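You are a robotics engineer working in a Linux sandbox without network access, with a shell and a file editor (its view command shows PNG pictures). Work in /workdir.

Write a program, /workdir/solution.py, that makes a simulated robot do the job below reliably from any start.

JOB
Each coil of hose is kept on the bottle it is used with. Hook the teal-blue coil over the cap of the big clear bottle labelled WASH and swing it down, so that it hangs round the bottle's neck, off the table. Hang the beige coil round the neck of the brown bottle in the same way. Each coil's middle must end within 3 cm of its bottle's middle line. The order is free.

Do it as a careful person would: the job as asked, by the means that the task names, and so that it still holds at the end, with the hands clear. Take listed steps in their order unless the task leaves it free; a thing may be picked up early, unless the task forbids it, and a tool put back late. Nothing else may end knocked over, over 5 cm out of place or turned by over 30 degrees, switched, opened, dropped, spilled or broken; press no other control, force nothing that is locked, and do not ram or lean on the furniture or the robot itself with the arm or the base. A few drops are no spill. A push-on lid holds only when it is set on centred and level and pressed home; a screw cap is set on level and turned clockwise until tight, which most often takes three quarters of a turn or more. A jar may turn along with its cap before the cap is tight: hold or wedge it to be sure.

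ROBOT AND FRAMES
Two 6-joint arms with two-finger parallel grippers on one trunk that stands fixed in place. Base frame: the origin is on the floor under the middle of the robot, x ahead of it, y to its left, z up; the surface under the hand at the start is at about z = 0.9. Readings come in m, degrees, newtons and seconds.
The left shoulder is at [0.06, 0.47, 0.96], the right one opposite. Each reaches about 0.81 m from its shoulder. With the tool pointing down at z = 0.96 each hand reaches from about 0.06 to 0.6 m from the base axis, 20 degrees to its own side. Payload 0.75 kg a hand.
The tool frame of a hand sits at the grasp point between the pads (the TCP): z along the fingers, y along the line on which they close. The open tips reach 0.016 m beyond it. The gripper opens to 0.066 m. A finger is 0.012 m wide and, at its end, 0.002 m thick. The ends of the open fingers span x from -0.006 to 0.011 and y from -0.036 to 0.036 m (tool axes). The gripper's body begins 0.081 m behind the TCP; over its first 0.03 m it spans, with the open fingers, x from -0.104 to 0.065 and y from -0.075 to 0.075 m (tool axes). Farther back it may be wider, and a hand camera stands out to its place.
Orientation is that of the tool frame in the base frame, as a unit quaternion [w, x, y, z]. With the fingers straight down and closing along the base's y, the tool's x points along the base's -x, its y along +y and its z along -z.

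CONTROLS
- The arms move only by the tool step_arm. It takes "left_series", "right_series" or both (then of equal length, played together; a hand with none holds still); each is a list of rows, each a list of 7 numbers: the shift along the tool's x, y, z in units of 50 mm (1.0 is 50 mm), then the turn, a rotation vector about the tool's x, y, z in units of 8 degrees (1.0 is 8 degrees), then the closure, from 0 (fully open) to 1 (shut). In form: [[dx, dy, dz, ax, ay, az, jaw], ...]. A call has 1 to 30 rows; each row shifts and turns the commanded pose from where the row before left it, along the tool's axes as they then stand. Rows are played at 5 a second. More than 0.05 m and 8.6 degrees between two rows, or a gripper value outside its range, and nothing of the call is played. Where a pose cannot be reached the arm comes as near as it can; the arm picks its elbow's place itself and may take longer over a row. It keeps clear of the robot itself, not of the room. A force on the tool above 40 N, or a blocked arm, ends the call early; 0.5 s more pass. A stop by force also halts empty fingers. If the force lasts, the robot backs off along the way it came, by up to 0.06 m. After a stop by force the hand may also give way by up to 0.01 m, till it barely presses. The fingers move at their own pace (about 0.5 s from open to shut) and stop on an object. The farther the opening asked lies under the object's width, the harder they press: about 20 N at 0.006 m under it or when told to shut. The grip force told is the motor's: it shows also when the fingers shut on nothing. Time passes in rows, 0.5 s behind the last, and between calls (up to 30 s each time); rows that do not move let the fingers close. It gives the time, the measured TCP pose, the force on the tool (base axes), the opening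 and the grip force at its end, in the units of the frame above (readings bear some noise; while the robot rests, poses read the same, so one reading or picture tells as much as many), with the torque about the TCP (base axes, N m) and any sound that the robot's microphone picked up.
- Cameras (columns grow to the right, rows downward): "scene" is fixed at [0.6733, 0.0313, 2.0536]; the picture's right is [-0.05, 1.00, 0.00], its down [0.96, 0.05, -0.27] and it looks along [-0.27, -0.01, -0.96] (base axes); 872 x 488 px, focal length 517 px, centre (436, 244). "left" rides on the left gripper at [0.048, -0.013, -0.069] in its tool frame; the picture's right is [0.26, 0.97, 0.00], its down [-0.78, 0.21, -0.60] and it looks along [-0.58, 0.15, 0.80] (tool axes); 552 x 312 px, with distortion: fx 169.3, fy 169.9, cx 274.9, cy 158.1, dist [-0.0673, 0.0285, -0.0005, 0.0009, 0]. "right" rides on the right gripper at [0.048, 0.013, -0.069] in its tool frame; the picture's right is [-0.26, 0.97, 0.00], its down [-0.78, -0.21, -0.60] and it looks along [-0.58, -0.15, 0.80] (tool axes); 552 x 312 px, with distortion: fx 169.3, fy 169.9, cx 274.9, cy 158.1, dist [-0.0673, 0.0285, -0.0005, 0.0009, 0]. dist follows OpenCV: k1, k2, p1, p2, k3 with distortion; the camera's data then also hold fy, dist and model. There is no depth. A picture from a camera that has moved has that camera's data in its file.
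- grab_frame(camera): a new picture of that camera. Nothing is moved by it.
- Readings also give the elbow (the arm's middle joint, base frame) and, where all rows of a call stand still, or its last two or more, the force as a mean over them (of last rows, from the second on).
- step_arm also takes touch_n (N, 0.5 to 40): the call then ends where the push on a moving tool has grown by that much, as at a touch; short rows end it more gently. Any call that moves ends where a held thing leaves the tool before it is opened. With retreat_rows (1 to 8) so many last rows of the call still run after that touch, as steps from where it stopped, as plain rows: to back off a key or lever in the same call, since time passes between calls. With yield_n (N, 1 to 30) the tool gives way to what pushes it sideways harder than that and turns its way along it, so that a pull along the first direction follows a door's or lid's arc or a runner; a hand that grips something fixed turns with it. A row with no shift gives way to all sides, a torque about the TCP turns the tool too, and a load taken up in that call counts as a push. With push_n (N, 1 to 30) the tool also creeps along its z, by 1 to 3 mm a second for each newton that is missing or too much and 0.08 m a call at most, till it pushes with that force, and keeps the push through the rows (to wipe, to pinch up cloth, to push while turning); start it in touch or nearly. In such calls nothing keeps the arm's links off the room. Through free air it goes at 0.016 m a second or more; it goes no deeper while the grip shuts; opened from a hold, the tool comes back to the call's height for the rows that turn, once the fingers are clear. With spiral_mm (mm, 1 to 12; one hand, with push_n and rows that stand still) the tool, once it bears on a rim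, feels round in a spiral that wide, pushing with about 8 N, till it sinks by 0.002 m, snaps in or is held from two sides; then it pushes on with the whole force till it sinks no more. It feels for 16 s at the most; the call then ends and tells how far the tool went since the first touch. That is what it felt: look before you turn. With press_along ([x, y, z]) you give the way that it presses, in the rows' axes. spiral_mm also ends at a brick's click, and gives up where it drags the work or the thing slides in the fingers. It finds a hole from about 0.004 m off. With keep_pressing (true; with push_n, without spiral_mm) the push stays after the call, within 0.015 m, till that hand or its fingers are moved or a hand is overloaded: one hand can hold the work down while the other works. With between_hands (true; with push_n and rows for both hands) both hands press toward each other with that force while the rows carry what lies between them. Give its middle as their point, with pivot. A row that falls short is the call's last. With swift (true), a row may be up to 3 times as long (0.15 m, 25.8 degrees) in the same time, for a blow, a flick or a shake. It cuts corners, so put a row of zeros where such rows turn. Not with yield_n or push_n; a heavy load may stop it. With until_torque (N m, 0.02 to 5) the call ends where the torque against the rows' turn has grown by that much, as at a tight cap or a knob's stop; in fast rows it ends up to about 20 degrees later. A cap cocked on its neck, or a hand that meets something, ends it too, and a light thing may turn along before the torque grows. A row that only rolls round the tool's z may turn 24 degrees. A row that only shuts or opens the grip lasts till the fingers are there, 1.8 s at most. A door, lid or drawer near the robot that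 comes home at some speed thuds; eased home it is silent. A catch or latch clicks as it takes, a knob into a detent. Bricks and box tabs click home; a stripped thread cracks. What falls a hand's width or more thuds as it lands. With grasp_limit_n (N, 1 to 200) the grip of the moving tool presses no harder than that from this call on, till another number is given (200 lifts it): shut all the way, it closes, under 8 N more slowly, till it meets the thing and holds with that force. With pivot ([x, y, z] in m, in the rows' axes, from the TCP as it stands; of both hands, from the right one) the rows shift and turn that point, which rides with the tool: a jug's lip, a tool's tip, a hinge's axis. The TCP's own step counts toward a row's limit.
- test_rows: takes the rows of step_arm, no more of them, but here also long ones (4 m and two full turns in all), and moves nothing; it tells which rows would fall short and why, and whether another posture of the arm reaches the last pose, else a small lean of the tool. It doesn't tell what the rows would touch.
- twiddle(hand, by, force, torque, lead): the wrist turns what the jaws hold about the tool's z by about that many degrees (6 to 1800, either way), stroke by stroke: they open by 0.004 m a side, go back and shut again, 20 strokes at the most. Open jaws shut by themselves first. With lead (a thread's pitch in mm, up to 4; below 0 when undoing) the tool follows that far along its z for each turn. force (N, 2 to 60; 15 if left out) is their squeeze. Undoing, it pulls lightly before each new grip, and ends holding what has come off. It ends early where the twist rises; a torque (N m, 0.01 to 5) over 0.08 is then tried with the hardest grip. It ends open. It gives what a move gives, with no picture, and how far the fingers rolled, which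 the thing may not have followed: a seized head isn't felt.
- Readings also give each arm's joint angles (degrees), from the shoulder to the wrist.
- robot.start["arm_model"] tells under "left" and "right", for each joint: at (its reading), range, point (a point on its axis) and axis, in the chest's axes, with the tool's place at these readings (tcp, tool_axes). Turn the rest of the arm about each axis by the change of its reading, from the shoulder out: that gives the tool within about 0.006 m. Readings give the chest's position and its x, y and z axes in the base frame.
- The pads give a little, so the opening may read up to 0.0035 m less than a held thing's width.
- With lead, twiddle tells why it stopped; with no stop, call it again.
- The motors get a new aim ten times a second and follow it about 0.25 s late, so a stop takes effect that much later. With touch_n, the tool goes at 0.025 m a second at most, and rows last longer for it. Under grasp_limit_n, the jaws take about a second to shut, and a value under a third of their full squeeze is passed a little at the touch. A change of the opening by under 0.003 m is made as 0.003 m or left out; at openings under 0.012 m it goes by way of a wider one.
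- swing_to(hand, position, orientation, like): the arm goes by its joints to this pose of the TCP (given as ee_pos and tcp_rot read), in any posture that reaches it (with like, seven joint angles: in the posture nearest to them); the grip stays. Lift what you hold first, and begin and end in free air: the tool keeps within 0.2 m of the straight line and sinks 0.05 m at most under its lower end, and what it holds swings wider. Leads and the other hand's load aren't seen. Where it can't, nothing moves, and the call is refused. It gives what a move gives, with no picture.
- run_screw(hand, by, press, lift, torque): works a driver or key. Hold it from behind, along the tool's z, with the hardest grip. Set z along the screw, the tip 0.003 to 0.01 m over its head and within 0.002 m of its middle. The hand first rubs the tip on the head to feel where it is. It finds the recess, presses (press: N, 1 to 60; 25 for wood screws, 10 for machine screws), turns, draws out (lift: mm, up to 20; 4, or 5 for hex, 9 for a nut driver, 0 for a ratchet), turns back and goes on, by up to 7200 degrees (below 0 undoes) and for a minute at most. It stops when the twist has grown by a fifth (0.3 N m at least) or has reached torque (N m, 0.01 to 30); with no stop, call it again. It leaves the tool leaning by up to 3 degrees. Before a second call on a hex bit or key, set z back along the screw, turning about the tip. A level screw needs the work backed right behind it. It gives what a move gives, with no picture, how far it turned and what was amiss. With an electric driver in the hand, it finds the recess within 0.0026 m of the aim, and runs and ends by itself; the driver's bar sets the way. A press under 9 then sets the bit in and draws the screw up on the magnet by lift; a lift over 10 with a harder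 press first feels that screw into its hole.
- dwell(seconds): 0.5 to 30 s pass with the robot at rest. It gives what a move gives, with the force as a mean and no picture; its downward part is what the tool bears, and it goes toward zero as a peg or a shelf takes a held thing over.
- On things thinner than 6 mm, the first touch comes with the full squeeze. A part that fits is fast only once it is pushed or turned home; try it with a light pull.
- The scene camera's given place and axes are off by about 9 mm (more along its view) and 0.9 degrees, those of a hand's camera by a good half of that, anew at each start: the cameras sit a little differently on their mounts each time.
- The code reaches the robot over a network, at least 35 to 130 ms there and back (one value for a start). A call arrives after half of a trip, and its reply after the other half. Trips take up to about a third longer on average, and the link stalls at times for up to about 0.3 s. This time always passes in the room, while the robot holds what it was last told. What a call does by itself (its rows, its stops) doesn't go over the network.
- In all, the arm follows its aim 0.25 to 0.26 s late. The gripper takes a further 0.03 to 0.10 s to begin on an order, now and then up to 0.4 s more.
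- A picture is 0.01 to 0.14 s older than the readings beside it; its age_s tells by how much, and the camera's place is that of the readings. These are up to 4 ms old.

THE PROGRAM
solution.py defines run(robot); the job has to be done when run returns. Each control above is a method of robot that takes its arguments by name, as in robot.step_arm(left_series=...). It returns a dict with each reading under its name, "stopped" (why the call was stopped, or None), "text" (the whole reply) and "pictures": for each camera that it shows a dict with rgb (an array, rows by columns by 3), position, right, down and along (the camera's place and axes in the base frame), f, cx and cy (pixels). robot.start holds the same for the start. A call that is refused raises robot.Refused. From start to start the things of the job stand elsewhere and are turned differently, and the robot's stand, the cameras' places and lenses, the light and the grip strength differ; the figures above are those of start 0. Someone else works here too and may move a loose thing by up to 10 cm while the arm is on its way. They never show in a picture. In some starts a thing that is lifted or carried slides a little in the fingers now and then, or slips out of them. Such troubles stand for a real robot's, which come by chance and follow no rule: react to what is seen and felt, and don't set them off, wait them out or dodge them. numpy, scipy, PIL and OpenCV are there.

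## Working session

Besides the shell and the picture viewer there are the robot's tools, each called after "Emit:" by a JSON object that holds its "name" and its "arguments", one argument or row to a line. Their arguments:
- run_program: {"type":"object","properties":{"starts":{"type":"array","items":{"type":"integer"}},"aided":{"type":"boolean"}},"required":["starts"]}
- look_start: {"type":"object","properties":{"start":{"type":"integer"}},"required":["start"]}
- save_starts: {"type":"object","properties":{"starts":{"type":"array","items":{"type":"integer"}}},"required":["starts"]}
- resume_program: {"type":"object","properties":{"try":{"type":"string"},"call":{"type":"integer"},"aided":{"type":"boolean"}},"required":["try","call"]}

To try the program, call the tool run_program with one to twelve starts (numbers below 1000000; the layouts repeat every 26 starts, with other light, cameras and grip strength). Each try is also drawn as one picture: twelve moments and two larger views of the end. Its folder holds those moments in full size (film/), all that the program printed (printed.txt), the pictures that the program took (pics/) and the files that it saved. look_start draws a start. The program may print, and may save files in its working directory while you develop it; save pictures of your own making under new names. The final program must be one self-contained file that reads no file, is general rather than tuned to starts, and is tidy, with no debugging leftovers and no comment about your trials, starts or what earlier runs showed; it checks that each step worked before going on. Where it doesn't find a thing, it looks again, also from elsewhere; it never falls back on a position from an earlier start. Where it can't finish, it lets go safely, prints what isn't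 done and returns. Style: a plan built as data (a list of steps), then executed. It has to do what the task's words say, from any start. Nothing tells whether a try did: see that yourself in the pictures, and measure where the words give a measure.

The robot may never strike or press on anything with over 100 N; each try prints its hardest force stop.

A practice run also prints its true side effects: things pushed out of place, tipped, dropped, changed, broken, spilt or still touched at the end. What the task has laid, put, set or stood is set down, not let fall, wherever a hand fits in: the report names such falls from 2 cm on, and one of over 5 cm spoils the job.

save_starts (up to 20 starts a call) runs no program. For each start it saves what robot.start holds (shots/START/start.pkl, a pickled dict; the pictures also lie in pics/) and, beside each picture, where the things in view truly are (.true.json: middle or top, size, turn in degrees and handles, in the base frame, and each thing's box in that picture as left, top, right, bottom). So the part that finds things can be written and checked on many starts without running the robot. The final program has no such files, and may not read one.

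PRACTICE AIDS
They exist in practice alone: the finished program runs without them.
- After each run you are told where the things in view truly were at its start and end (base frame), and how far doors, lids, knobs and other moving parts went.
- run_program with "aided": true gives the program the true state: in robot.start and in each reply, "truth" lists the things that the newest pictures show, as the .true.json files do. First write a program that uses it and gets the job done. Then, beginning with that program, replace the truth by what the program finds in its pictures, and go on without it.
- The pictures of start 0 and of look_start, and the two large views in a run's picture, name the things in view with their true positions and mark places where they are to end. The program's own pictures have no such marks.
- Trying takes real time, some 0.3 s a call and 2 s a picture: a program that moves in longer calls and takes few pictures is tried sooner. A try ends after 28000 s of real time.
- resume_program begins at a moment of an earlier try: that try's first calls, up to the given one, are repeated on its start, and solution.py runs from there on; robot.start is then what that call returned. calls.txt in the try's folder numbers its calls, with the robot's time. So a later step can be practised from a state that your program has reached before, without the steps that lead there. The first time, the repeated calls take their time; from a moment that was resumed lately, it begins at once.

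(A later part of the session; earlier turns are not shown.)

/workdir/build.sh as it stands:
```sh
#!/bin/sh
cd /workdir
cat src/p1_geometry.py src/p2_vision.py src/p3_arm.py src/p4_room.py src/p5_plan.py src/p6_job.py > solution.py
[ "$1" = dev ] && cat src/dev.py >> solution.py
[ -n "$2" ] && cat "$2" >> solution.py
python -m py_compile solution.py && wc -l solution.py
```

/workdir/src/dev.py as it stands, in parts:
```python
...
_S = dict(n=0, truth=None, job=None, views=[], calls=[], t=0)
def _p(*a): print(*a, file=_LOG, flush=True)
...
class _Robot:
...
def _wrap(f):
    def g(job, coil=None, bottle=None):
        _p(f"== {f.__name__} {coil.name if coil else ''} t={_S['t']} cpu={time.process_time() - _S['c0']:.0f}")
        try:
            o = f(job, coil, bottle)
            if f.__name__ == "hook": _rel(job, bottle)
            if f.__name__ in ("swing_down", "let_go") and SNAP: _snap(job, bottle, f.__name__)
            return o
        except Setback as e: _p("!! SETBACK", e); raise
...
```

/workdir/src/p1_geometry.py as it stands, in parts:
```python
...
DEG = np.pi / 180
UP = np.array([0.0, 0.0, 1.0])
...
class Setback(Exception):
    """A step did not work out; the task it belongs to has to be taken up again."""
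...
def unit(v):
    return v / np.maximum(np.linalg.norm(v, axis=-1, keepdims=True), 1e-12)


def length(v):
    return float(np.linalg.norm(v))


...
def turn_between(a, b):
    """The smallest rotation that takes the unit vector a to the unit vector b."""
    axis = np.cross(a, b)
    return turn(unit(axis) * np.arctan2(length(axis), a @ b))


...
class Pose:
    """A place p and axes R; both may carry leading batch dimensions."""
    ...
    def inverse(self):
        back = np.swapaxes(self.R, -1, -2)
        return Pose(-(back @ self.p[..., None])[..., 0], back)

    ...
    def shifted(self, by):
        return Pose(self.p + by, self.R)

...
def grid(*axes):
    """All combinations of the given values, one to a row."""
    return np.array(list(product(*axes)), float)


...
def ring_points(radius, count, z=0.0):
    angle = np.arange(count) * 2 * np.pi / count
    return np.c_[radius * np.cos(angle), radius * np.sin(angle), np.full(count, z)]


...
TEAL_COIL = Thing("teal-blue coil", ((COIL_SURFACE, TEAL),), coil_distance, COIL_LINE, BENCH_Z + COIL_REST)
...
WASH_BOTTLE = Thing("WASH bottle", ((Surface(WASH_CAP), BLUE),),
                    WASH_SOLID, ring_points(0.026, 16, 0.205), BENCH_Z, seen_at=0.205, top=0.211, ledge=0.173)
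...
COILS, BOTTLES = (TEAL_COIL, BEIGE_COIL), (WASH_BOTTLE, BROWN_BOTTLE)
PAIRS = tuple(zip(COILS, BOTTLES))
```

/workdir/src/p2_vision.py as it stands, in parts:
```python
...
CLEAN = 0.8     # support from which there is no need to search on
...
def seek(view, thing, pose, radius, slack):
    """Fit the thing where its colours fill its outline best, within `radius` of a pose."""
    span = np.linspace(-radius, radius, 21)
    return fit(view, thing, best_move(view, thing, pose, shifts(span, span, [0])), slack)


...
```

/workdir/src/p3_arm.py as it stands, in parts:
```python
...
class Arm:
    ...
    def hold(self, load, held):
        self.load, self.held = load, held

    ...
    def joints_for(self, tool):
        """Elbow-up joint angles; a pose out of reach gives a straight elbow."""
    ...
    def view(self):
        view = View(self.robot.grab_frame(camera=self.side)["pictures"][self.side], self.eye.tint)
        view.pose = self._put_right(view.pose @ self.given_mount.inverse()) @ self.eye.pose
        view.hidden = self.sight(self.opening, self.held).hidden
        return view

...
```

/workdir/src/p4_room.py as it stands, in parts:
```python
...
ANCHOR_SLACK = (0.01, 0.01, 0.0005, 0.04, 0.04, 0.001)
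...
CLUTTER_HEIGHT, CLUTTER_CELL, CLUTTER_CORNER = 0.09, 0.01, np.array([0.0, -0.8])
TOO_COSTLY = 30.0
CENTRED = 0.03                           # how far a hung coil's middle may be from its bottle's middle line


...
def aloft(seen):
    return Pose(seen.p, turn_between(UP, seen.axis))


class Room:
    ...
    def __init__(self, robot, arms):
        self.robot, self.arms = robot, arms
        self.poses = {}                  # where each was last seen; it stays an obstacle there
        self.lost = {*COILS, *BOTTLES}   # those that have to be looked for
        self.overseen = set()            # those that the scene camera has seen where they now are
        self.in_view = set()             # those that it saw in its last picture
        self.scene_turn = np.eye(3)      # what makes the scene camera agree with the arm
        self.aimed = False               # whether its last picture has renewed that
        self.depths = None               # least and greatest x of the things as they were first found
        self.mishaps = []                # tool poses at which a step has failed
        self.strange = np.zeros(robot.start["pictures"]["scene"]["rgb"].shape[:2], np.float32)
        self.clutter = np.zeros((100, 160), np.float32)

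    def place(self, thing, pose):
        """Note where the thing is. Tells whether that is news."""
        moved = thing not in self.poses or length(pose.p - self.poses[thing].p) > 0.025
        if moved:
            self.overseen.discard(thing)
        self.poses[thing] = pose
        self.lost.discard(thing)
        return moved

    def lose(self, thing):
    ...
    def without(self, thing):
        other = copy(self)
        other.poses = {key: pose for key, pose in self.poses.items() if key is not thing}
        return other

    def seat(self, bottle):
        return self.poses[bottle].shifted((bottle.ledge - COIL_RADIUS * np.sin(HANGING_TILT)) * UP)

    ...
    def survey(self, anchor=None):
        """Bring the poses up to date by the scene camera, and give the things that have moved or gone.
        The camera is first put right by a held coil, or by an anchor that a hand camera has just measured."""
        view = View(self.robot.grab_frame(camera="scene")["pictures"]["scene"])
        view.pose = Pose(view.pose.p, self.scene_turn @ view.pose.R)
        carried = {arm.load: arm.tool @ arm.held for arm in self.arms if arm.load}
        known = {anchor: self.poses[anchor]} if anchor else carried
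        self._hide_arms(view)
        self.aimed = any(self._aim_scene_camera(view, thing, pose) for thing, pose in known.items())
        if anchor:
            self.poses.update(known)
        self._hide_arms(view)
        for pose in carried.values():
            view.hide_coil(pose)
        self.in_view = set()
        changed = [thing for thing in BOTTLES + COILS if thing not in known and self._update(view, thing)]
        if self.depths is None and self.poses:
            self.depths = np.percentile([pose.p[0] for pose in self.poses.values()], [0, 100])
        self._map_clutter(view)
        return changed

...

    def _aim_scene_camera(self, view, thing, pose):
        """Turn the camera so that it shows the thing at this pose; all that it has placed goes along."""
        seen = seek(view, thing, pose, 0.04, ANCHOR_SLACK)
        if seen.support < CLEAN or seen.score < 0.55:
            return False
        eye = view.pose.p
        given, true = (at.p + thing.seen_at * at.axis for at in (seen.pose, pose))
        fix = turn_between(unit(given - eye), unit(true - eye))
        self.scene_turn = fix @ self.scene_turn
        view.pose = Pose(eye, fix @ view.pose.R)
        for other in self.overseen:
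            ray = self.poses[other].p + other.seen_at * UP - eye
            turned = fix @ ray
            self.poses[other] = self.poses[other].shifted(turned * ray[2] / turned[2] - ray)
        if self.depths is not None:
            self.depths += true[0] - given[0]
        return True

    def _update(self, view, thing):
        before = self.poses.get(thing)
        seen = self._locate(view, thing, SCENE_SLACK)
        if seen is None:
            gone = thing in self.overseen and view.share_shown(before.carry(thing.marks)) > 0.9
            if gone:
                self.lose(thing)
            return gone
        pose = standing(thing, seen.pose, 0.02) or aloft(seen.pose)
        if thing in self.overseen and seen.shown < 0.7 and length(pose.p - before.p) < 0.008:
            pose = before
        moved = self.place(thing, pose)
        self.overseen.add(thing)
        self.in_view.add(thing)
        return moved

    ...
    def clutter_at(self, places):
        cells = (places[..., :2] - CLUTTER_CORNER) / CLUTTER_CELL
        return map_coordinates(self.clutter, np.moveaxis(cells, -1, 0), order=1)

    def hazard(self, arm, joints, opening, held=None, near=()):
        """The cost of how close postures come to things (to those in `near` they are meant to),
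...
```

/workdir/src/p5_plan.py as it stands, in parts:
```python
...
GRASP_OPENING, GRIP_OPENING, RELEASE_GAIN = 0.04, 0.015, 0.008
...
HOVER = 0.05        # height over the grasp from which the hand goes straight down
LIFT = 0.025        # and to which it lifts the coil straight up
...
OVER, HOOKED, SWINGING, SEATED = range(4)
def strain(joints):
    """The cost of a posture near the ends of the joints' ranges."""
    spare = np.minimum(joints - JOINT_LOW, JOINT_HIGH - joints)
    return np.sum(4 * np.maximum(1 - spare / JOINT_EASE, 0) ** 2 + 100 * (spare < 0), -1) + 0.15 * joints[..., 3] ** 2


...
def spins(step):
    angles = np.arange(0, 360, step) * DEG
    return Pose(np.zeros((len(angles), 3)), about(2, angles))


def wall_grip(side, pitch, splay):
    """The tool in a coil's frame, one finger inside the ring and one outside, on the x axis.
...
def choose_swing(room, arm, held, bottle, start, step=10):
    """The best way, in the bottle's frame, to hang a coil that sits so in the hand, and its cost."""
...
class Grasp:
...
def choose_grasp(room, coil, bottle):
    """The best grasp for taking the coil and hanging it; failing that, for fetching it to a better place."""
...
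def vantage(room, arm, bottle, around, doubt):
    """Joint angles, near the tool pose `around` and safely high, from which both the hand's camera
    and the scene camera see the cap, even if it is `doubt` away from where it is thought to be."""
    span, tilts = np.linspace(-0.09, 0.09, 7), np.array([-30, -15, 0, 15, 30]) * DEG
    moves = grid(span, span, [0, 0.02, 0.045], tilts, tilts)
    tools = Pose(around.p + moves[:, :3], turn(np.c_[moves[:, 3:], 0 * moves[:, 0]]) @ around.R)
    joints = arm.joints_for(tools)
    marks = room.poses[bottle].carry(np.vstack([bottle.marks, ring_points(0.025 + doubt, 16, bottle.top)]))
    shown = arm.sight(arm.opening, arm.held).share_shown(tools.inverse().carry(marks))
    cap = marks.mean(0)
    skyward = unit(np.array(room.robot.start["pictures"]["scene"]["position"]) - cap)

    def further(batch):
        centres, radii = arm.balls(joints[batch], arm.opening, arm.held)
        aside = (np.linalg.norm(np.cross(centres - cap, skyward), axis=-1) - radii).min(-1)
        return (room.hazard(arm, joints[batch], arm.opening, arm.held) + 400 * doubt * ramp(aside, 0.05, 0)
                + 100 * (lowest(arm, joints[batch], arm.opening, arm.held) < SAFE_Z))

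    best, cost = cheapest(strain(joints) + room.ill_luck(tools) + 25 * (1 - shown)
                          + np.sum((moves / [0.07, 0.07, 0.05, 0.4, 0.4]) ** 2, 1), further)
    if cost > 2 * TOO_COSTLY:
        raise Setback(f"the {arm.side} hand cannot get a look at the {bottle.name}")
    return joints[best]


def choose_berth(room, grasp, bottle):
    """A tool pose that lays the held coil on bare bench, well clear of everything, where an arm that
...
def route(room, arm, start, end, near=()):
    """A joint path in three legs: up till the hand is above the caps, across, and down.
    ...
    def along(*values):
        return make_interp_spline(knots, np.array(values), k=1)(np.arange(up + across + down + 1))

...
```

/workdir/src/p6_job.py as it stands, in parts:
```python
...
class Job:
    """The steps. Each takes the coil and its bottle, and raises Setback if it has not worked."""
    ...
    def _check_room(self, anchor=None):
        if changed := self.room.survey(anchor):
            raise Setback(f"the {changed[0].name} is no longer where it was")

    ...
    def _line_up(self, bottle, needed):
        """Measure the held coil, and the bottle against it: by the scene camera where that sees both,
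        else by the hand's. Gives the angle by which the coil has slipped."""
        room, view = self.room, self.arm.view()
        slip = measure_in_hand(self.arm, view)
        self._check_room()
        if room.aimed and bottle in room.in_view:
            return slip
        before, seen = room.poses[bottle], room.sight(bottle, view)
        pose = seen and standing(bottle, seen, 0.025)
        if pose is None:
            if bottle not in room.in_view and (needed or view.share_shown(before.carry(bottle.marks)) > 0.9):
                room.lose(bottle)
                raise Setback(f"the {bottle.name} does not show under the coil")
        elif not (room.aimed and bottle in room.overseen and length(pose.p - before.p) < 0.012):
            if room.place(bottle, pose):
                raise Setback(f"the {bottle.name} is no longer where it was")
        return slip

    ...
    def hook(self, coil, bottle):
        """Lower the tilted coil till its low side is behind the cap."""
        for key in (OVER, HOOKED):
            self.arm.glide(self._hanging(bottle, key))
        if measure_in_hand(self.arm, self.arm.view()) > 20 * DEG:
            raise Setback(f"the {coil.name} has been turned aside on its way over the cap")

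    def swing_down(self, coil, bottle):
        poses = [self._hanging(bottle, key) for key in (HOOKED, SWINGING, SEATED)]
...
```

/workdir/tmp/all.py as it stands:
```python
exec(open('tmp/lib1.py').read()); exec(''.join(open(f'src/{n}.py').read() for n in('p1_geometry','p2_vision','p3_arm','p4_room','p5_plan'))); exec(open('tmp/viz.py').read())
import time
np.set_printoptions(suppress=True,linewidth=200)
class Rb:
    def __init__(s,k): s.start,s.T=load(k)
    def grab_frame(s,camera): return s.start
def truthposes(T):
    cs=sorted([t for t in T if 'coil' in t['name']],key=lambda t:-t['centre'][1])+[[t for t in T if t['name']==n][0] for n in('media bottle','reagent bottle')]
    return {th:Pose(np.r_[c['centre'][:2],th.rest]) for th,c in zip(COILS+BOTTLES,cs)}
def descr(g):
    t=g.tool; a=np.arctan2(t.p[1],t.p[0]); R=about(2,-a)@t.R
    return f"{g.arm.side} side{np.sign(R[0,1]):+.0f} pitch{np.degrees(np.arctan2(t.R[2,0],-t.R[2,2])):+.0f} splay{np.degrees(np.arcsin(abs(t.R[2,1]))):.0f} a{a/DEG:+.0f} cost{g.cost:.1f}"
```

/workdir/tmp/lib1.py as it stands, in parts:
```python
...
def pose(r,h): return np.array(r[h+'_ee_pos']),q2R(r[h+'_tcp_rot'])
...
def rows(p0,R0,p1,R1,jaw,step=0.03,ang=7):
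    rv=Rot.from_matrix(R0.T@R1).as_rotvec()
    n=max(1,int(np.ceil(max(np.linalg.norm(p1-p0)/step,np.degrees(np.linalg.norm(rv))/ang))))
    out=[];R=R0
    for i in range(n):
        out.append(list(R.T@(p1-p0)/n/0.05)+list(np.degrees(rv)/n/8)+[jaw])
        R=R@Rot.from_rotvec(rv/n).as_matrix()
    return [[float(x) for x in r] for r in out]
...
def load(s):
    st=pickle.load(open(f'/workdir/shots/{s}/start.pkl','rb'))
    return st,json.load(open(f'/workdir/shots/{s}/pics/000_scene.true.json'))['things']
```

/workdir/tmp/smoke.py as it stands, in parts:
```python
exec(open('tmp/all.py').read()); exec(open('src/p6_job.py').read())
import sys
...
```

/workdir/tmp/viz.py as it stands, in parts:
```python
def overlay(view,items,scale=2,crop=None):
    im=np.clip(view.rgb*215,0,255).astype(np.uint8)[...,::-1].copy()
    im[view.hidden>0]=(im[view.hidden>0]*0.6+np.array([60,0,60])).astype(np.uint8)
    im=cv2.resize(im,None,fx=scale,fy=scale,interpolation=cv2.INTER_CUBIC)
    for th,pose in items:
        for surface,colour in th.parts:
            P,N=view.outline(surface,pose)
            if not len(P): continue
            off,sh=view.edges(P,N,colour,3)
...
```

```bash
cd /workdir; python3 - <<'E'
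p='src/p4_room.py'; s=open(p).read()
s=s.replace('''        self.scene_turn = np.eye(3)      # what makes the scene camera agree with the arm
''','''        self.scene_eye = np.array(robot.start["pictures"]["scene"]["position"])
        self.scene_turn = np.eye(3)      # what makes the scene camera agree with the arm
''')
s=s.replace('''        moved = thing not in self.poses or length(pose.p - self.poses[thing].p) > 0.025
        if moved:
            self.overseen.discard(thing)
        self.poses[thing] = pose
        self.lost.discard(thing)
        return moved
''','''        moved = thing not in self.poses or length(pose.p - self.poses[thing].p) > MOVED
        if moved:
            self.overseen.discard(thing)
        self.poses[thing] = pose
        self.lost.discard(thing)
        return moved

    def correct(self, thing, pose):
        """The same for a pose by a hand's camera, with which the scene camera is made to agree."""
        if thing in self.overseen and length(pose.p - self.poses[thing].p) <= MOVED:
            self._turn_scene_camera(thing, self.poses[thing], pose)
        return self.place(thing, pose)
''')
s=s.replace('''        view.pose = Pose(view.pose.p, self.scene_turn @ view.pose.R)
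        carried''','''        given_axes = view.pose.R
        view.pose = Pose(self.scene_eye, self.scene_turn @ given_axes)
        carried''')
s=s.replace('''        if anchor:
            self.poses.update(known)
''','''        view.pose = Pose(self.scene_eye, self.scene_turn @ given_axes)
        if anchor:
            self.poses.update(known)
''')
a=s.index("    def _aim_scene_camera"); b=s.index("    def _update")
s=s[:a]+'''    def _aim_scene_camera(self, view, thing, pose):
        seen = seek(view, thing, pose, 0.04, ANCHOR_SLACK)
        clear = seen.support >= CLEAN and seen.score >= 0.55
        if clear:
            self._turn_scene_camera(thing, seen.pose, pose)
        return clear

    def _turn_scene_camera(self, thing, shown, known):
        """Turn the camera so that it shows the thing at its known pose; all that it has placed goes along."""
        given, true = (at.p + thing.seen_at * at.axis - self.scene_eye for at in (shown, known))
        fix = turn_between(unit(given), unit(true))
        self.scene_turn = fix @ self.scene_turn
        for other in self.overseen:
            ray = self.poses[other].p + other.seen_at * UP - self.scene_eye
            turned = fix @ ray
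            self.poses[other] = self.poses[other].shifted(turned * ray[2] / turned[2] - ray)
        if self.depths is not None:
            self.depths += true[0] - given[0]

'''+s[b:]
s=s.replace("TOO_COSTLY = 30.0\n","TOO_COSTLY = 30.0\nMOVED = 0.025                            # a change of place that is more than the cameras' disagreement\n")
open(p,'w').write(s)
p='src/p5_plan.py'; s=open(p).read()
s=s.replace('''unit(np.array(room.robot.start["pictures"]["scene"]["position"]) - cap)''','unit(room.scene_eye - cap)')
open(p,'w').write(s)
p='src/p6_job.py'; s=open(p).read()
s=s.replace("            if room.place(bottle, pose):\n","            if room.correct(bottle, pose):\n")
s=s.replace('''            raise Setback(f"the {coil.name} has been turned aside on its way over the cap")
''','''            raise Setback(f"the {coil.name} has been turned aside on its way over the cap")
        self._check_room()
''')
open(p,'w').write(s)
E
cat > tmp/moved.py <<'E'
exec(open('tmp/all.py').read()); exec(open('src/p6_job.py').read())
import sys
def plan(job,room,coil,bottle):
    s=""
    for rnd in range(3):
        g=choose_grasp(room,coil,bottle); arm=g.arm; s+=descr(g)+f" hangs={g.hangs} "
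        class A(Arm):
            opening=GRASP_OPENING
        arm.__class__=A
        tool=room.poses[coil]@g.tool; jh=arm.joints_for(tool.shifted(HOVER*UP)); route(room,arm,arm.home,jh,[coil])
        A.opening=GRIP_OPENING; arm.hold(coil,g.held); r2=room.without(coil); jl=arm.joints_for(tool.shifted(LIFT*UP))
        if g.hangs:
            sw,c=choose_swing(r2,arm,g.held,bottle,jl); s+=f"swing {c:.1f}"
            over=r2.poses[bottle]@sw[OVER]@g.held.inverse(); jv=vantage(r2,arm,bottle,over,0.01); route(r2,arm,jl,jv); route(r2,arm,jv,arm.joints_for(over),[bottle])
            room.poses[coil]=room.seat(bottle); return rnd,g.cost+c,s
        b=choose_berth(r2,g,bottle); route(r2,arm,jl,arm.joints_for(b.shifted(HOVER*UP))); room.poses[coil]=aloft(b@g.tool.inverse()); arm.hold(None,None); arm.__class__=Arm
    raise Setback("loops "+s)
for k in map(int,sys.argv[1:]):
    rb=Rb(k); job=Job(rb); room=job.room; room.survey(); T=truthposes(rb.T); rng=np.random.default_rng(k)
    depths=np.percentile([p.p[0] for p in T.values()],[0,100]); out=[]
    others=[(np.array(t['centre'][:2]),0.05) for t in rb.T if t['name'] in('beaker','retort stand','sample cup')]
    for th in COILS+BOTTLES:
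        for _ in range(200):
            a=rng.uniform(0,2*np.pi); d=rng.uniform(.06,.1)*np.array([np.cos(a),np.sin(a),0]); p=T[th].p+d
            r=lambda t:.0625 if t in COILS else .05
            if all(length((p-T[o].p)[:2])>r(th)+r(o)+.01 for o in T if o is not th) and p[0]>depths[0]-.01 and all(length(p[:2]-c)>q+r(th) for c,q in others) and room.clutter_at(p+ring_points(.05,12)).max()<.5: break
        else: continue
        room.poses=dict(T); room.poses[th]=T[th].shifted(d); room.lost=set(); room.depths=depths.copy()
        for coil,bottle in PAIRS:
            try:
                n,c,s=plan(job,room,coil,bottle)
                if n or c>9: out.append(f"[{th.name[:4]}->{p[:2].round(2)} {coil.name[:4]} n{n} c{c:.0f}]")
            except Setback as e: out.append(f"[{th.name[:4]}->{p[:2].round(2)} {coil.name[:4]} !! {e}]")
            for a in job.arms: a.hold(None,None); a.__class__=Arm
    print(k," ".join(out),flush=True)
E
(python3 tmp/moved.py $(seq 0 12) > tmp/s1.txt 2>&1 &  python3 tmp/moved.py $(seq 13 25) > tmp/s2.txt 2>&1; wait); cat tmp/s1.txt tmp/s2.txt | cut -c1-330
```

```text
0 [teal->[0.65 0.02] teal n1 c3] [beig->[ 0.59 -0.3 ] teal n1 c3] [WASH->[ 0.39 -0.1 ] teal n1 c5] [brow->[ 0.39 -0.28] teal n1 c3]
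1 
2 
3 [teal->[0.7  0.22] teal n1 c2] [WASH->[0.52 0.23] teal !! no hand can get at the teal-blue coil]
4 
5 
6 
7 
8 
9 
10 [teal->[0.67 0.14] teal n1 c1]
11 [teal->[0.71 0.25] teal n1 c2]
12 
13 
14 
15 [teal->[0.6  0.05] teal n1 c3]
16 
17 
18 [WASH->[0.41 0.16] teal n0 c13]
19 
20 [WASH->[0.45 0.1 ] teal !! the left arm finds no clear way]
21 
22 
23 
24 
25 
```

```bash
cd /workdir; cat > tmp/m2.py <<'E'
exec(open('tmp/all.py').read()); exec(open('src/p6_job.py').read())
for k,p in ((3,[.52,.23]),(20,[.45,.1])):
    rb=Rb(k); job=Job(rb); room=job.room; room.survey(); T=truthposes(rb.T)
    room.poses=dict(T); room.lost=set(); room.depths=np.percentile([q.p[0] for q in T.values()],[0,100]); room.poses[WASH_BOTTLE]=Pose(np.r_[p,.9])
    print(k,{t.name:q.p.round(3).tolist() for t,q in room.poses.items()}); coil=TEAL_COIL
    if k==3:
        res=[]
        for arm in job.arms:
            for side,pitch,splay in grid([-1,1],[-55,-48,-40,-30,-15,0,15,30,39],[-20,-10,0,10,20,30,40])*[1,DEG,DEG]:
                tools=spins(10)@wall_grip(side,pitch,splay); down=room.poses[coil]@tools
                joints=np.stack([arm.joints_for(down.shifted(h*UP)) for h in (0,HOVER)],1)
                st=strain(joints).max(1); hz=room.hazard(arm,joints,GRASP_OPENING,near=[coil]).max(1); i=np.argmin(st+hz)
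                res.append((round(st[i]+hz[i],1),round(st[i],1),round(hz[i],1),arm.side,side,round(pitch/DEG),round(splay/DEG),i*10,np.round(joints[i,0]/DEG).tolist()))
        for r in sorted(res)[:8]: print(r)
    else:
        for n in range(5):
            g=choose_grasp(room,coil,WASH_BOTTLE); arm=g.arm
            class A(Arm): opening=GRASP_OPENING
            arm.__class__=A; tool=(room.poses[coil]@g.tool).shifted(HOVER*UP); print(descr(g),g.hangs)
            try: route(room,arm,arm.home,arm.joints_for(tool),[coil]); print('route ok'); 
            except Setback as e: print(e); room.mishaps.append(tool); continue
            A.opening=GRIP_OPENING; arm.hold(coil,g.held); r2=room.without(coil); jl=arm.joints_for(tool.shifted((LIFT-HOVER)*UP))
            sw,c=choose_swing(r2,arm,g.held,WASH_BOTTLE,jl); over=r2.poses[WASH_BOTTLE]@sw[OVER]@g.held.inverse(); jv=vantage(r2,arm,WASH_BOTTLE,over,0.01)
            print('start hazard',r2.hazard(arm,jl[None],GRIP_OPENING,g.held))
            try: route(r2,arm,jl,jv); print('carry ok')
            except Setback as e: print('carry',e)
            break
E
python3 tmp/m2.py
```

```text
3 {'teal-blue coil': [0.645, 0.189, 0.913], 'beige coil': [0.558, -0.239, 0.913], 'WASH bottle': [0.52, 0.23, 0.9], 'brown bottle': [0.434, 0.004, 0.9]}
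(np.float64(20.3), np.float64(0.4), np.float64(19.9), 'left', np.float64(-1.0), -40, 40, np.int64(140), [-7.0, 59.0, 45.0, -55.0, 79.0, 152.0])
(np.float64(29.4), np.float64(3.2), np.float64(26.2), 'left', np.float64(-1.0), 30, 40, np.int64(70), [-8.0, 56.0, 48.0, -50.0, 59.0, -159.0])
(np.float64(31.8), np.float64(0.2), np.float64(31.6), 'left', np.float64(-1.0), 39, 40, np.int64(60), [-7.0, 57.0, 48.0, -56.0, 58.0, -147.0])
(np.float64(33.3), np.float64(0.2), np.float64(33.1), 'left', np.float64(-1.0), 39, 30, np.int64(60), [-10.0, 55.0, 50.0, -48.0, 52.0, -148.0])
(np.float64(36.5), np.float64(0.5), np.float64(36.0), 'left', np.float64(1.0), 39, 40, np.int64(140), [-7.0, 59.0, 45.0, -55.0, 78.0, -29.0])
(np.float64(37.6), np.float64(0.1), np.float64(37.5), 'left', np.float64(1.0), -30, 40, np.int64(80), [-9.0, 49.0, 60.0, -50.0, 47.0, 17.0])
(np.float64(39.0), np.float64(3.3), np.float64(35.7), 'left', np.float64(-1.0), -48, 40, np.int64(140), [-5.0, 67.0, 33.0, -59.0, 89.0, 149.0])
(np.float64(39.7), np.float64(1.8), np.float64(37.9), 'left', np.float64(-1.0), 39, 20, np.int64(50), [-11.0, 60.0, 39.0, -39.0, 58.0, -144.0])
20 {'teal-blue coil': [0.573, 0.111, 0.913], 'beige coil': [0.518, -0.283, 0.913], 'WASH bottle': [0.45, 0.1, 0.9], 'brown bottle': [0.346, -0.119, 0.9]}
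left side-1 pitch+39 splay0 a+57 cost10.0 True
route ok
start hazard [18.7355257]
carry the left arm finds no clear way
```

```bash
cd /workdir; sed -i 's/        _p(f"== {f.__name__} {coil.name if coil else/        _S["step"] = (f.__name__, coil and coil.name[:4]) if coil else _S.get("step"); _S.get("pre", lambda *a: 0)(job, coil, bottle)\n&/' src/dev.py
cat > tmp/fault_tpl.py <<'E'

_F = dict(todo=[])
def _take(kind):
    for f in _F["todo"]:
        if f[0] == kind and (f[1], f[2]) == _S.get("step"):
            f[3] -= 1
            if f[3] < 0:
                _F["todo"].remove(f); _p("FAULT", f); return f
def _pre(job, coil, bottle):
    if coil and (f := _take("ghost_coil")): job.room.poses[coil] = job.room.poses[coil].shifted(np.array(f[4]))
    if coil and (f := _take("ghost_bottle")): job.room.poses[bottle] = job.room.poses[bottle].shifted(np.array(f[4]))
_S["pre"] = _pre
_sa = _Robot.step_arm
def _step(s, **k):
    key = list(k)[0]; rows = k[key]
    if f := _take("drop"):
        n = int(len(rows) * f[4])
        if n: _sa(s, **{key: rows[:n]})
        _sa(s, **{key: [[0] * 6 + [0.4]] * 3}); o = _sa(s, **{key: [[0] * 6 + [1]] * 3})
        return dict(o, stopped="the held thing has left the tool")
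    if f := _take("loosen"):
        o = _sa(s, **{key: [r[:6] + [f[4] if 2 <= i < 2 + f[5] else 1] for i, r in enumerate(rows)]}); return o
    return _sa(s, **k)
_Robot.step_arm = _step
_cr, _ms = Job._check_room, Job._measure
def _check(s, anchor=None):
    _cr(s, anchor)
    if f := _take("late_ghost"):
        th = {t.name[:4]: t for t in COILS + BOTTLES}[f[5]]; s.room.poses[th] = s.room.poses[th].shifted(np.array(f[4]))
Job._check_room = _check
_run1 = run
def run(robot):
    x = robot.start["pictures"]["scene"]["position"]
    _F["todo"] = [list(f) for f in min(FAULTS, key=lambda e: length(np.subtract(e[0], x)))[1]]
    _run1(robot)
E
cat > tmp/mkfault.py <<'E'
import sys,pickle
spec=eval(open(sys.argv[1]).read())
F=[(list(map(float,pickle.load(open(f'shots/{k}/start.pkl','rb'))['pictures']['scene']['position'])),v) for k,v in spec.items()]
open('tmp/fault.py','w').write(f"\nFAULTS = {F!r}\n"+open('tmp/fault_tpl.py').read())
E
cat > tmp/f1.txt <<'E'
{1:[("drop","carry","teal",0,.45),("late_ghost","take","beig",0,[.03,.02,0],"beig")],
 4:[("drop","lift","teal",0,.9),("ghost_bottle","carry","beig",0,[-.02,.09,0])],
 7:[("loosen","carry","teal",0,.77,2),("loosen","poise","beig",0,.77,1)],
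 9:[("drop","poise","teal",0,.1),("drop","hook","beig",0,.3)],
 12:[("ghost_bottle","gauge","teal",0,[.05,.08,0]),("late_ghost","approach","teal",0,[-.03,-.08,0],"teal"),("late_ghost","carry","beig",0,[.06,-.06,0],"brow")]}
E
python3 tmp/mkfault.py tmp/f1.txt; ./build.sh dev tmp/fault.py; python3 - <<'E'
import pickle
for k in (1,4,7,9,12): print(pickle.load(open(f'shots/{k}/start.pkl','rb'))['pictures']['scene']['position'])
E
```

```text
1600 solution.py
[ 0.6962 -0.2841  2.0086]
[0.3752 0.0875 2.0617]
[0.03   0.1431 1.983 ]
[ 0.2186 -0.1118  2.0435]
[0.6408 0.1444 2.0089]
```

Emit:
{"name": "run_program", "arguments": {
  "starts": [1,4,7,9,12],
  "aided": true
}}

```text
start 1: the program ran to its end; ended at 231 s after 150 calls; force stops 1, the hardest at 40 N; side effects: none; picture: runs/017_start1/film.png
truly, at the start (base frame, m): tied hose coil middle [0.678, 0.167, 0.913], turned 36.0 degrees; media bottle middle [0.422, 0.094, 1.004], turned -22.0 degrees; tied hose coil middle [0.543, -0.144, 0.913], turned -92.0 degrees; reagent bottle middle [0.407, -0.063, 1.01], turned 168.0 degrees; beaker middle [0.614, 0.422, 0.94], turned -150.0 degrees; bottle cap middle [0.422, 0.094, 1.099], turned -22.0 degrees; bottle cap middle [0.408, -0.063, 1.113], turned 168.0 degrees; record sheet middle [0.475, 0.775, 0.9], its own corners [[0.572, 0.929, 0.9], [0.362, 0.918, 0.9], [0.378, 0.621, 0.9], [0.588, 0.632, 0.9]], 100% lying open
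truly, at the end (base frame, m): tied hose coil middle [0.409, 0.087, 1.045], turned -9.0 degrees; media bottle middle [0.422, 0.094, 1.004], turned -21.0 degrees; tied hose coil middle [0.412, -0.079, 1.057], turned -93.0 degrees; reagent bottle middle [0.407, -0.065, 1.01], turned 167.0 degrees; beaker middle [0.614, 0.422, 0.94], turned -150.0 degrees; bottle cap middle [0.422, 0.094, 1.099], turned -21.0 degrees; bottle cap middle [0.408, -0.065, 1.113], turned 167.0 degrees; record sheet middle [0.475, 0.775, 0.9], its own corners [[0.572, 0.929, 0.9], [0.362, 0.918, 0.9], [0.378, 0.621, 0.9], [0.588, 0.632, 0.9]], 100% lying open
truly, parts that move: coater valve turns from 0 (shut) to 180 (open) degrees: 180 at the start, 180 to 180 on the way, 180 at the end; evaporator valve turns from 0 (shut) to 180 (open) degrees: 180 at the start, 180 to 180 on the way, 180 at the end; purge valve turns from 0 (shut) to 180 (open) degrees: 180 at the start, 180 to 180 on the way, 180 at the end; upper stand clamp slides from 0 (shut) to 60 (open) mm: -0 at the start, -0 to -0 on the way, -0 at the end; lower stand clamp slides from -70 (shut) to 10 (open) mm: -0 at the start, -0 to -0 on the way, -0 at the end
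carry: the left arm ended its move early: the held thing has left the tool
take: the right arm ended its move early: stopped in row 1 (right hand): the force on the tool passed its limit at 40 N (the readings are from after the stop); the commanded pose is now the measured one
Done: the teal-blue coil hangs on the WASH bottle, 16 mm from its middle line.
Done: the beige coil hangs on the brown bottle, 14 mm from its middle line.

start 4: the program ran to its end; ended at 148 s after 104 calls; force stops 0; side effects: none; picture: runs/017_start4/film.png
truly, at the start (base frame, m): tied hose coil middle [0.609, 0.238, 0.913], turned -29.0 degrees; media bottle middle [0.349, 0.085, 1.004], turned 129.0 degrees; tied hose coil middle [0.494, -0.187, 0.913], turned -174.0 degrees; reagent bottle middle [0.348, -0.172, 1.01], turned 22.0 degrees; bottle cap middle [0.347, -0.172, 1.113], turned 22.0 degrees; beaker middle [0.564, 0.372, 0.94], turned -150.0 degrees; record sheet middle [0.425, 0.725, 0.9], its own corners [[0.522, 0.879, 0.9], [0.312, 0.868, 0.9], [0.328, 0.571, 0.9], [0.538, 0.582, 0.9]], 100% lying open; bottle cap middle [0.349, 0.085, 1.099], turned 129.0 degrees; note sheet middle [0.62, -0.42, 0.9], its own corners [[0.51, -0.354, 0.9], [0.52, -0.501, 0.9], [0.73, -0.486, 0.9], [0.72, -0.339, 0.9]], 100% lying open; retort stand middle [0.624, 0.402, 1.022], turned -90.0 degrees; upper stand clamp middle [0.704, 0.395, 1.075], slid to -0.0 (shut 0.0, open 0.06); pen middle [0.4, 0.791, 0.906], turned -170.0 degrees; paper towel middle [0.631, 0.578, 0.922], its own corners [[0.578, 0.538, 0.9], [0.584, 0.51, 0.947], [0.691, 0.631, 0.942], [0.686, 0.645, 0.908]], 24% lying open; sample cup middle [0.655, 0.525, 0.923], turned -90.0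 degrees; lower stand clamp middle [0.704, 0.395, 1.025], slid to -0.0 (shut -0.07, open 0.01)
truly, at the end (base frame, m): tied hose coil middle [0.343, 0.067, 1.047], turned -42.0 degrees; media bottle middle [0.347, 0.081, 1.004], turned 128.0 degrees; tied hose coil middle [0.359, -0.174, 1.059], turned -143.0 degrees; reagent bottle middle [0.348, -0.172, 1.01], turned 22.0 degrees; bottle cap middle [0.347, -0.172, 1.113], turned 22.0 degrees; beaker middle [0.564, 0.372, 0.94], turned -150.0 degrees; bottle cap middle [0.347, 0.081, 1.099], turned 128.0 degrees; retort stand middle [0.624, 0.402, 1.022], turned -90.0 degrees; upper stand clamp middle [0.704, 0.395, 1.075], slid to -0.0 (shut 0.0, open 0.06); note sheet middle [0.62, -0.42, 0.9], its own corners [[0.51, -0.354, 0.9], [0.52, -0.501, 0.9], [0.73, -0.486, 0.9], [0.72, -0.339, 0.9]], 100% lying open; sample cup middle [0.655, 0.525, 0.923], turned -90.0 degrees; lower stand clamp middle [0.704, 0.395, 1.025], slid to -0.0 (shut -0.07, open 0.01)
truly, parts that move: upper stand clamp slides from 0 (shut) to 60 (open) mm: -0 at the start, -0 to -0 on the way, -0 at the end; lower stand clamp slides from -70 (shut) to 10 (open) mm: -0 at the start, -0 to -0 on the way, -0 at the end; evaporator valve turns from 0 (shut) to 180 (open) degrees: 180 at the start, 180 to 180 on the way, 180 at the end; coater valve turns from 0 (shut) to 180 (open) degrees: 180 at the start, 180 to 180 on the way, 180 at the end; purge valve turns from 0 (shut) to 180 (open) degrees: 180 at the start, 180 to 180 on the way, 180 at the end; gas panel regulator turns from 0 (shut) to 270 (open) degrees: 0 at the start, 0 to 0 on the way, 0 at the end
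lift: the left arm ended its move early: the held thing has left the tool
carry: the brown bottle is no longer where it was
Done: the teal-blue coil hangs on the WASH bottle, 15 mm from its middle line.
Done: the beige coil hangs on the brown bottle, 13 mm from its middle line.

start 7: the program ran to its end; ended at 167 s after 116 calls; force stops 0; side effects: none; picture: runs/017_start7/film.png
truly, at the start (base frame, m): tied hose coil middle [0.582, 0.19, 0.913], turned 32.0 degrees; media bottle middle [0.33, 0.123, 1.004], turned -109.0 degrees; tied hose coil middle [0.488, -0.071, 0.913], turned 3.0 degrees; reagent bottle middle [0.343, -0.194, 1.01], turned 149.0 degrees; bottle cap middle [0.344, -0.194, 1.113], turned 149.0 degrees; bottle cap middle [0.33, 0.123, 1.099], turned -109.0 degrees; beaker middle [0.564, 0.372, 0.94], turned -150.0 degrees; record sheet middle [0.425, 0.725, 0.9], its own corners [[0.522, 0.879, 0.9], [0.312, 0.868, 0.9], [0.328, 0.571, 0.9], [0.538, 0.582, 0.9]], 100% lying open; note sheet middle [0.62, -0.42, 0.9], its own corners [[0.51, -0.354, 0.9], [0.52, -0.501, 0.9], [0.73, -0.486, 0.9], [0.72, -0.339, 0.9]], 100% lying open; retort stand middle [0.624, 0.402, 1.022], turned -90.0 degrees; upper stand clamp middle [0.704, 0.395, 1.075], slid to -0.0 (shut 0.0, open 0.06); pen middle [0.4, 0.791, 0.906], turned -170.0 degrees; paper towel middle [0.631, 0.578, 0.922], its own corners [[0.578, 0.538, 0.9], [0.584, 0.51, 0.947], [0.691, 0.631, 0.942], [0.686, 0.645, 0.908]], 24% lying open; sample cup middle [0.655, 0.525, 0.923], turned -90.0 degrees; lower stand clamp middle [0.704, 0.395, 1.025], slid to -0.0 (shut -0.07, open 0.01)
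truly, at the end (base frame, m): tied hose coil middle [0.316, 0.119, 1.045], turned 9.0 degrees; media bottle middle [0.33, 0.123, 1.004], turned -109.0 degrees; tied hose coil middle [0.356, -0.19, 1.058], turned 31.0 degrees; reagent bottle middle [0.343, -0.194, 1.01], turned 149.0 degrees; bottle cap middle [0.344, -0.194, 1.113], turned 149.0 degrees; bottle cap middle [0.33, 0.123, 1.099], turned -109.0 degrees; beaker middle [0.564, 0.372, 0.94], turned -150.0 degrees; record sheet middle [0.425, 0.725, 0.9], its own corners [[0.522, 0.879, 0.9], [0.312, 0.868, 0.9], [0.328, 0.571, 0.9], [0.538, 0.582, 0.9]], 100% lying open; retort stand middle [0.624, 0.402, 1.022], turned -90.0 degrees; note sheet middle [0.62, -0.42, 0.9], its own corners [[0.51, -0.354, 0.9], [0.52, -0.501, 0.9], [0.73, -0.486, 0.9], [0.72, -0.339, 0.9]], 100% lying open; pen middle [0.4, 0.791, 0.906], turned -170.0 degrees; upper stand clamp middle [0.704, 0.395, 1.075], slid to -0.0 (shut 0.0, open 0.06); paper towel middle [0.631, 0.578, 0.922], its own corners [[0.578, 0.538, 0.9], [0.584, 0.51, 0.947], [0.691, 0.631, 0.942], [0.686, 0.645, 0.908]], 24% lying open; sample cup middle [0.655, 0.525, 0.923], turned -90.0 degrees; lower stand clamp middle [0.704, 0.395, 1.025], slid to -0.0 (shut -0.07, open 0.01)
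truly, parts that move: upper stand clamp slides from 0 (shut) to 60 (open) mm: -0 at the start, -0 to -0 on the way, -0 at the end; lower stand clamp slides from -70 (shut) to 10 (open) mm: -0 at the start, -0 to -0 on the way, -0 at the end; coater valve turns from 0 (shut) to 180 (open) degrees: 180 at the start, 180 to 180 on the way, 180 at the end
carry: the teal-blue coil has left the left hand
Done: the teal-blue coil hangs on the WASH bottle, 13 mm from its middle line.
Done: the beige coil hangs on the brown bottle, 15 mm from its middle line.

start 9: the program ran to its end; ended at 155 s after 109 calls; force stops 0; side effects: tied hose coil was dropped, not set down; picture: runs/017_start9/film.png
truly, at the start (base frame, m): tied hose coil middle [0.51, 0.14, 0.913], turned -90.0 degrees; media bottle middle [0.364, 0.118, 1.004], turned -119.0 degrees; tied hose coil middle [0.419, -0.279, 0.913], turned -31.0 degrees; reagent bottle middle [0.31, -0.108, 1.01], turned -126.0 degrees; record sheet middle [0.425, 0.675, 0.9], its own corners [[0.522, 0.829, 0.9], [0.312, 0.818, 0.9], [0.328, 0.521, 0.9], [0.538, 0.532, 0.9]], 100% lying open; bottle cap middle [0.364, 0.118, 1.099], turned -119.0 degrees; bottle cap middle [0.31, -0.107, 1.113], turned -126.0 degrees; beaker middle [0.564, 0.322, 0.94], turned -150.0 degrees; pen middle [0.4, 0.741, 0.906], turned -170.0 degrees; note sheet middle [0.62, -0.47, 0.9], its own corners [[0.51, -0.404, 0.9], [0.52, -0.551, 0.9], [0.73, -0.536, 0.9], [0.72, -0.389, 0.9]], 100% lying open; paper towel middle [0.631, 0.528, 0.922], its own corners [[0.578, 0.488, 0.9], [0.584, 0.46, 0.947], [0.691, 0.581, 0.942], [0.686, 0.595, 0.908]], 24% lying open; sample cup middle [0.655, 0.475, 0.923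], turned -90.0 degrees; retort stand middle [0.624, 0.352, 1.022], turned -90.0 degrees; upper stand clamp middle [0.704, 0.345, 1.075], slid to -0.0 (shut 0.0, open 0.06); funnel cap middle [0.642, 0.585, 0.909], turned -90.0 degrees; lower stand clamp middle [0.704, 0.345, 1.025], slid to -0.0 (shut -0.07, open 0.01)
truly, at the end (base frame, m): tied hose coil middle [0.365, 0.105, 1.044], turned 37.0 degrees; media bottle middle [0.364, 0.118, 1.004], turned -119.0 degrees; tied hose coil middle [0.314, -0.108, 1.055], turned 16.0 degrees; reagent bottle middle [0.31, -0.108, 1.01], turned -126.0 degrees; record sheet middle [0.425, 0.675, 0.9], its own corners [[0.522, 0.829, 0.9], [0.312, 0.818, 0.9], [0.328, 0.521, 0.9], [0.538, 0.532, 0.9]], 100% lying open; bottle cap middle [0.364, 0.118, 1.099], turned -119.0 degrees; bottle cap middle [0.31, -0.107, 1.113], turned -126.0 degrees; beaker middle [0.564, 0.322, 0.94], turned -150.0 degrees; note sheet middle [0.62, -0.47, 0.9], its own corners [[0.51, -0.404, 0.9], [0.52, -0.551, 0.9], [0.73, -0.536, 0.9], [0.72, -0.389, 0.9]], 100% lying open; retort stand middle [0.624, 0.352, 1.022], turned -90.0 degrees; sample cup middle [0.655, 0.475, 0.923], turned -90.0 degrees; lower stand clamp middle [0.704, 0.345, 1.025], slid to -0.0 (shut -0.07, open 0.01)
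truly, parts that move: upper stand clamp slides from 0 (shut) to 60 (open) mm: -0 at the start, -0 to -0 on the way, -0 at the end; lower stand clamp slides from -70 (shut) to 10 (open) mm: -0 at the start, -0 to -0 on the way, -0 at the end; evaporator valve turns from 0 (shut) to 180 (open) degrees: 180 at the start, 180 to 180 on the way, 180 at the end; coater valve turns from 0 (shut) to 180 (open) degrees: 180 at the start, 180 to 180 on the way, 180 at the end
poise: the left arm ended its move early: the held thing has left the tool
hook: the right arm ended its move early: the held thing has left the tool
Done: the teal-blue coil hangs on the WASH bottle, 11 mm from its middle line.
Done: the beige coil hangs on the brown bottle, 3 mm from its middle line.

start 12: the program ran to its end; ended at 167 s after 117 calls; force stops 0; side effects: none; picture: runs/017_start12/film.png
truly, at the start (base frame, m): tied hose coil middle [0.522, 0.278, 0.913], turned -173.0 degrees; media bottle middle [0.407, 0.125, 1.004], turned -44.0 degrees; tied hose coil middle [0.524, -0.199, 0.913], turned -180.0 degrees; reagent bottle middle [0.441, -0.051, 1.01], turned 6.0 degrees; bottle cap middle [0.407, 0.125, 1.099], turned -44.0 degrees; record sheet middle [0.525, 0.725, 0.9], its own corners [[0.622, 0.879, 0.9], [0.412, 0.868, 0.9], [0.428, 0.571, 0.9], [0.638, 0.582, 0.9]], 100% lying open; beaker middle [0.664, 0.372, 0.94], turned -150.0 degrees; bottle cap middle [0.44, -0.051, 1.113], turned 6.0 degrees
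truly, at the end (base frame, m): tied hose coil middle [0.416, 0.14, 1.045], turned 166.0 degrees; media bottle middle [0.408, 0.127, 1.004], turned -42.0 degrees; tied hose coil middle [0.427, -0.051, 1.057], turned -156.0 degrees; reagent bottle middle [0.441, -0.051, 1.01], turned 6.0 degrees; bottle cap middle [0.408, 0.127, 1.099], turned -42.0 degrees; record sheet middle [0.525, 0.725, 0.9], its own corners [[0.622, 0.879, 0.9], [0.412, 0.868, 0.9], [0.428, 0.571, 0.9], [0.638, 0.582, 0.9]], 100% lying open; beaker middle [0.664, 0.372, 0.94], turned -150.0 degrees; bottle cap middle [0.44, -0.051, 1.113], turned 6.0 degrees
truly, parts that move: purge valve turns from 0 (shut) to 180 (open) degrees: 180 at the start, 180 to 180 on the way, 180 at the end; evaporator valve turns from 0 (shut) to 180 (open) degrees: 180 at the start, 180 to 180 on the way, 180 at the end; upper stand clamp slides from 0 (shut) to 60 (open) mm: -0 at the start, -0 to -0 on the way, -0 at the end; lower stand clamp slides from -70 (shut) to 10 (open) mm: -0 at the start, -0 to -0 on the way, -0 at the end; coater valve turns from 0 (shut) to 180 (open) degrees: 180 at the start, 180 to 180 on the way, 180 at the end
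gauge: the WASH bottle is no longer where it was
approach: the teal-blue coil is no longer where it was
poise: the brown bottle is no longer where it was
Done: the teal-blue coil hangs on the WASH bottle, 16 mm from its middle line.
Done: the beige coil hangs on the brown bottle, 14 mm from its middle line.
```

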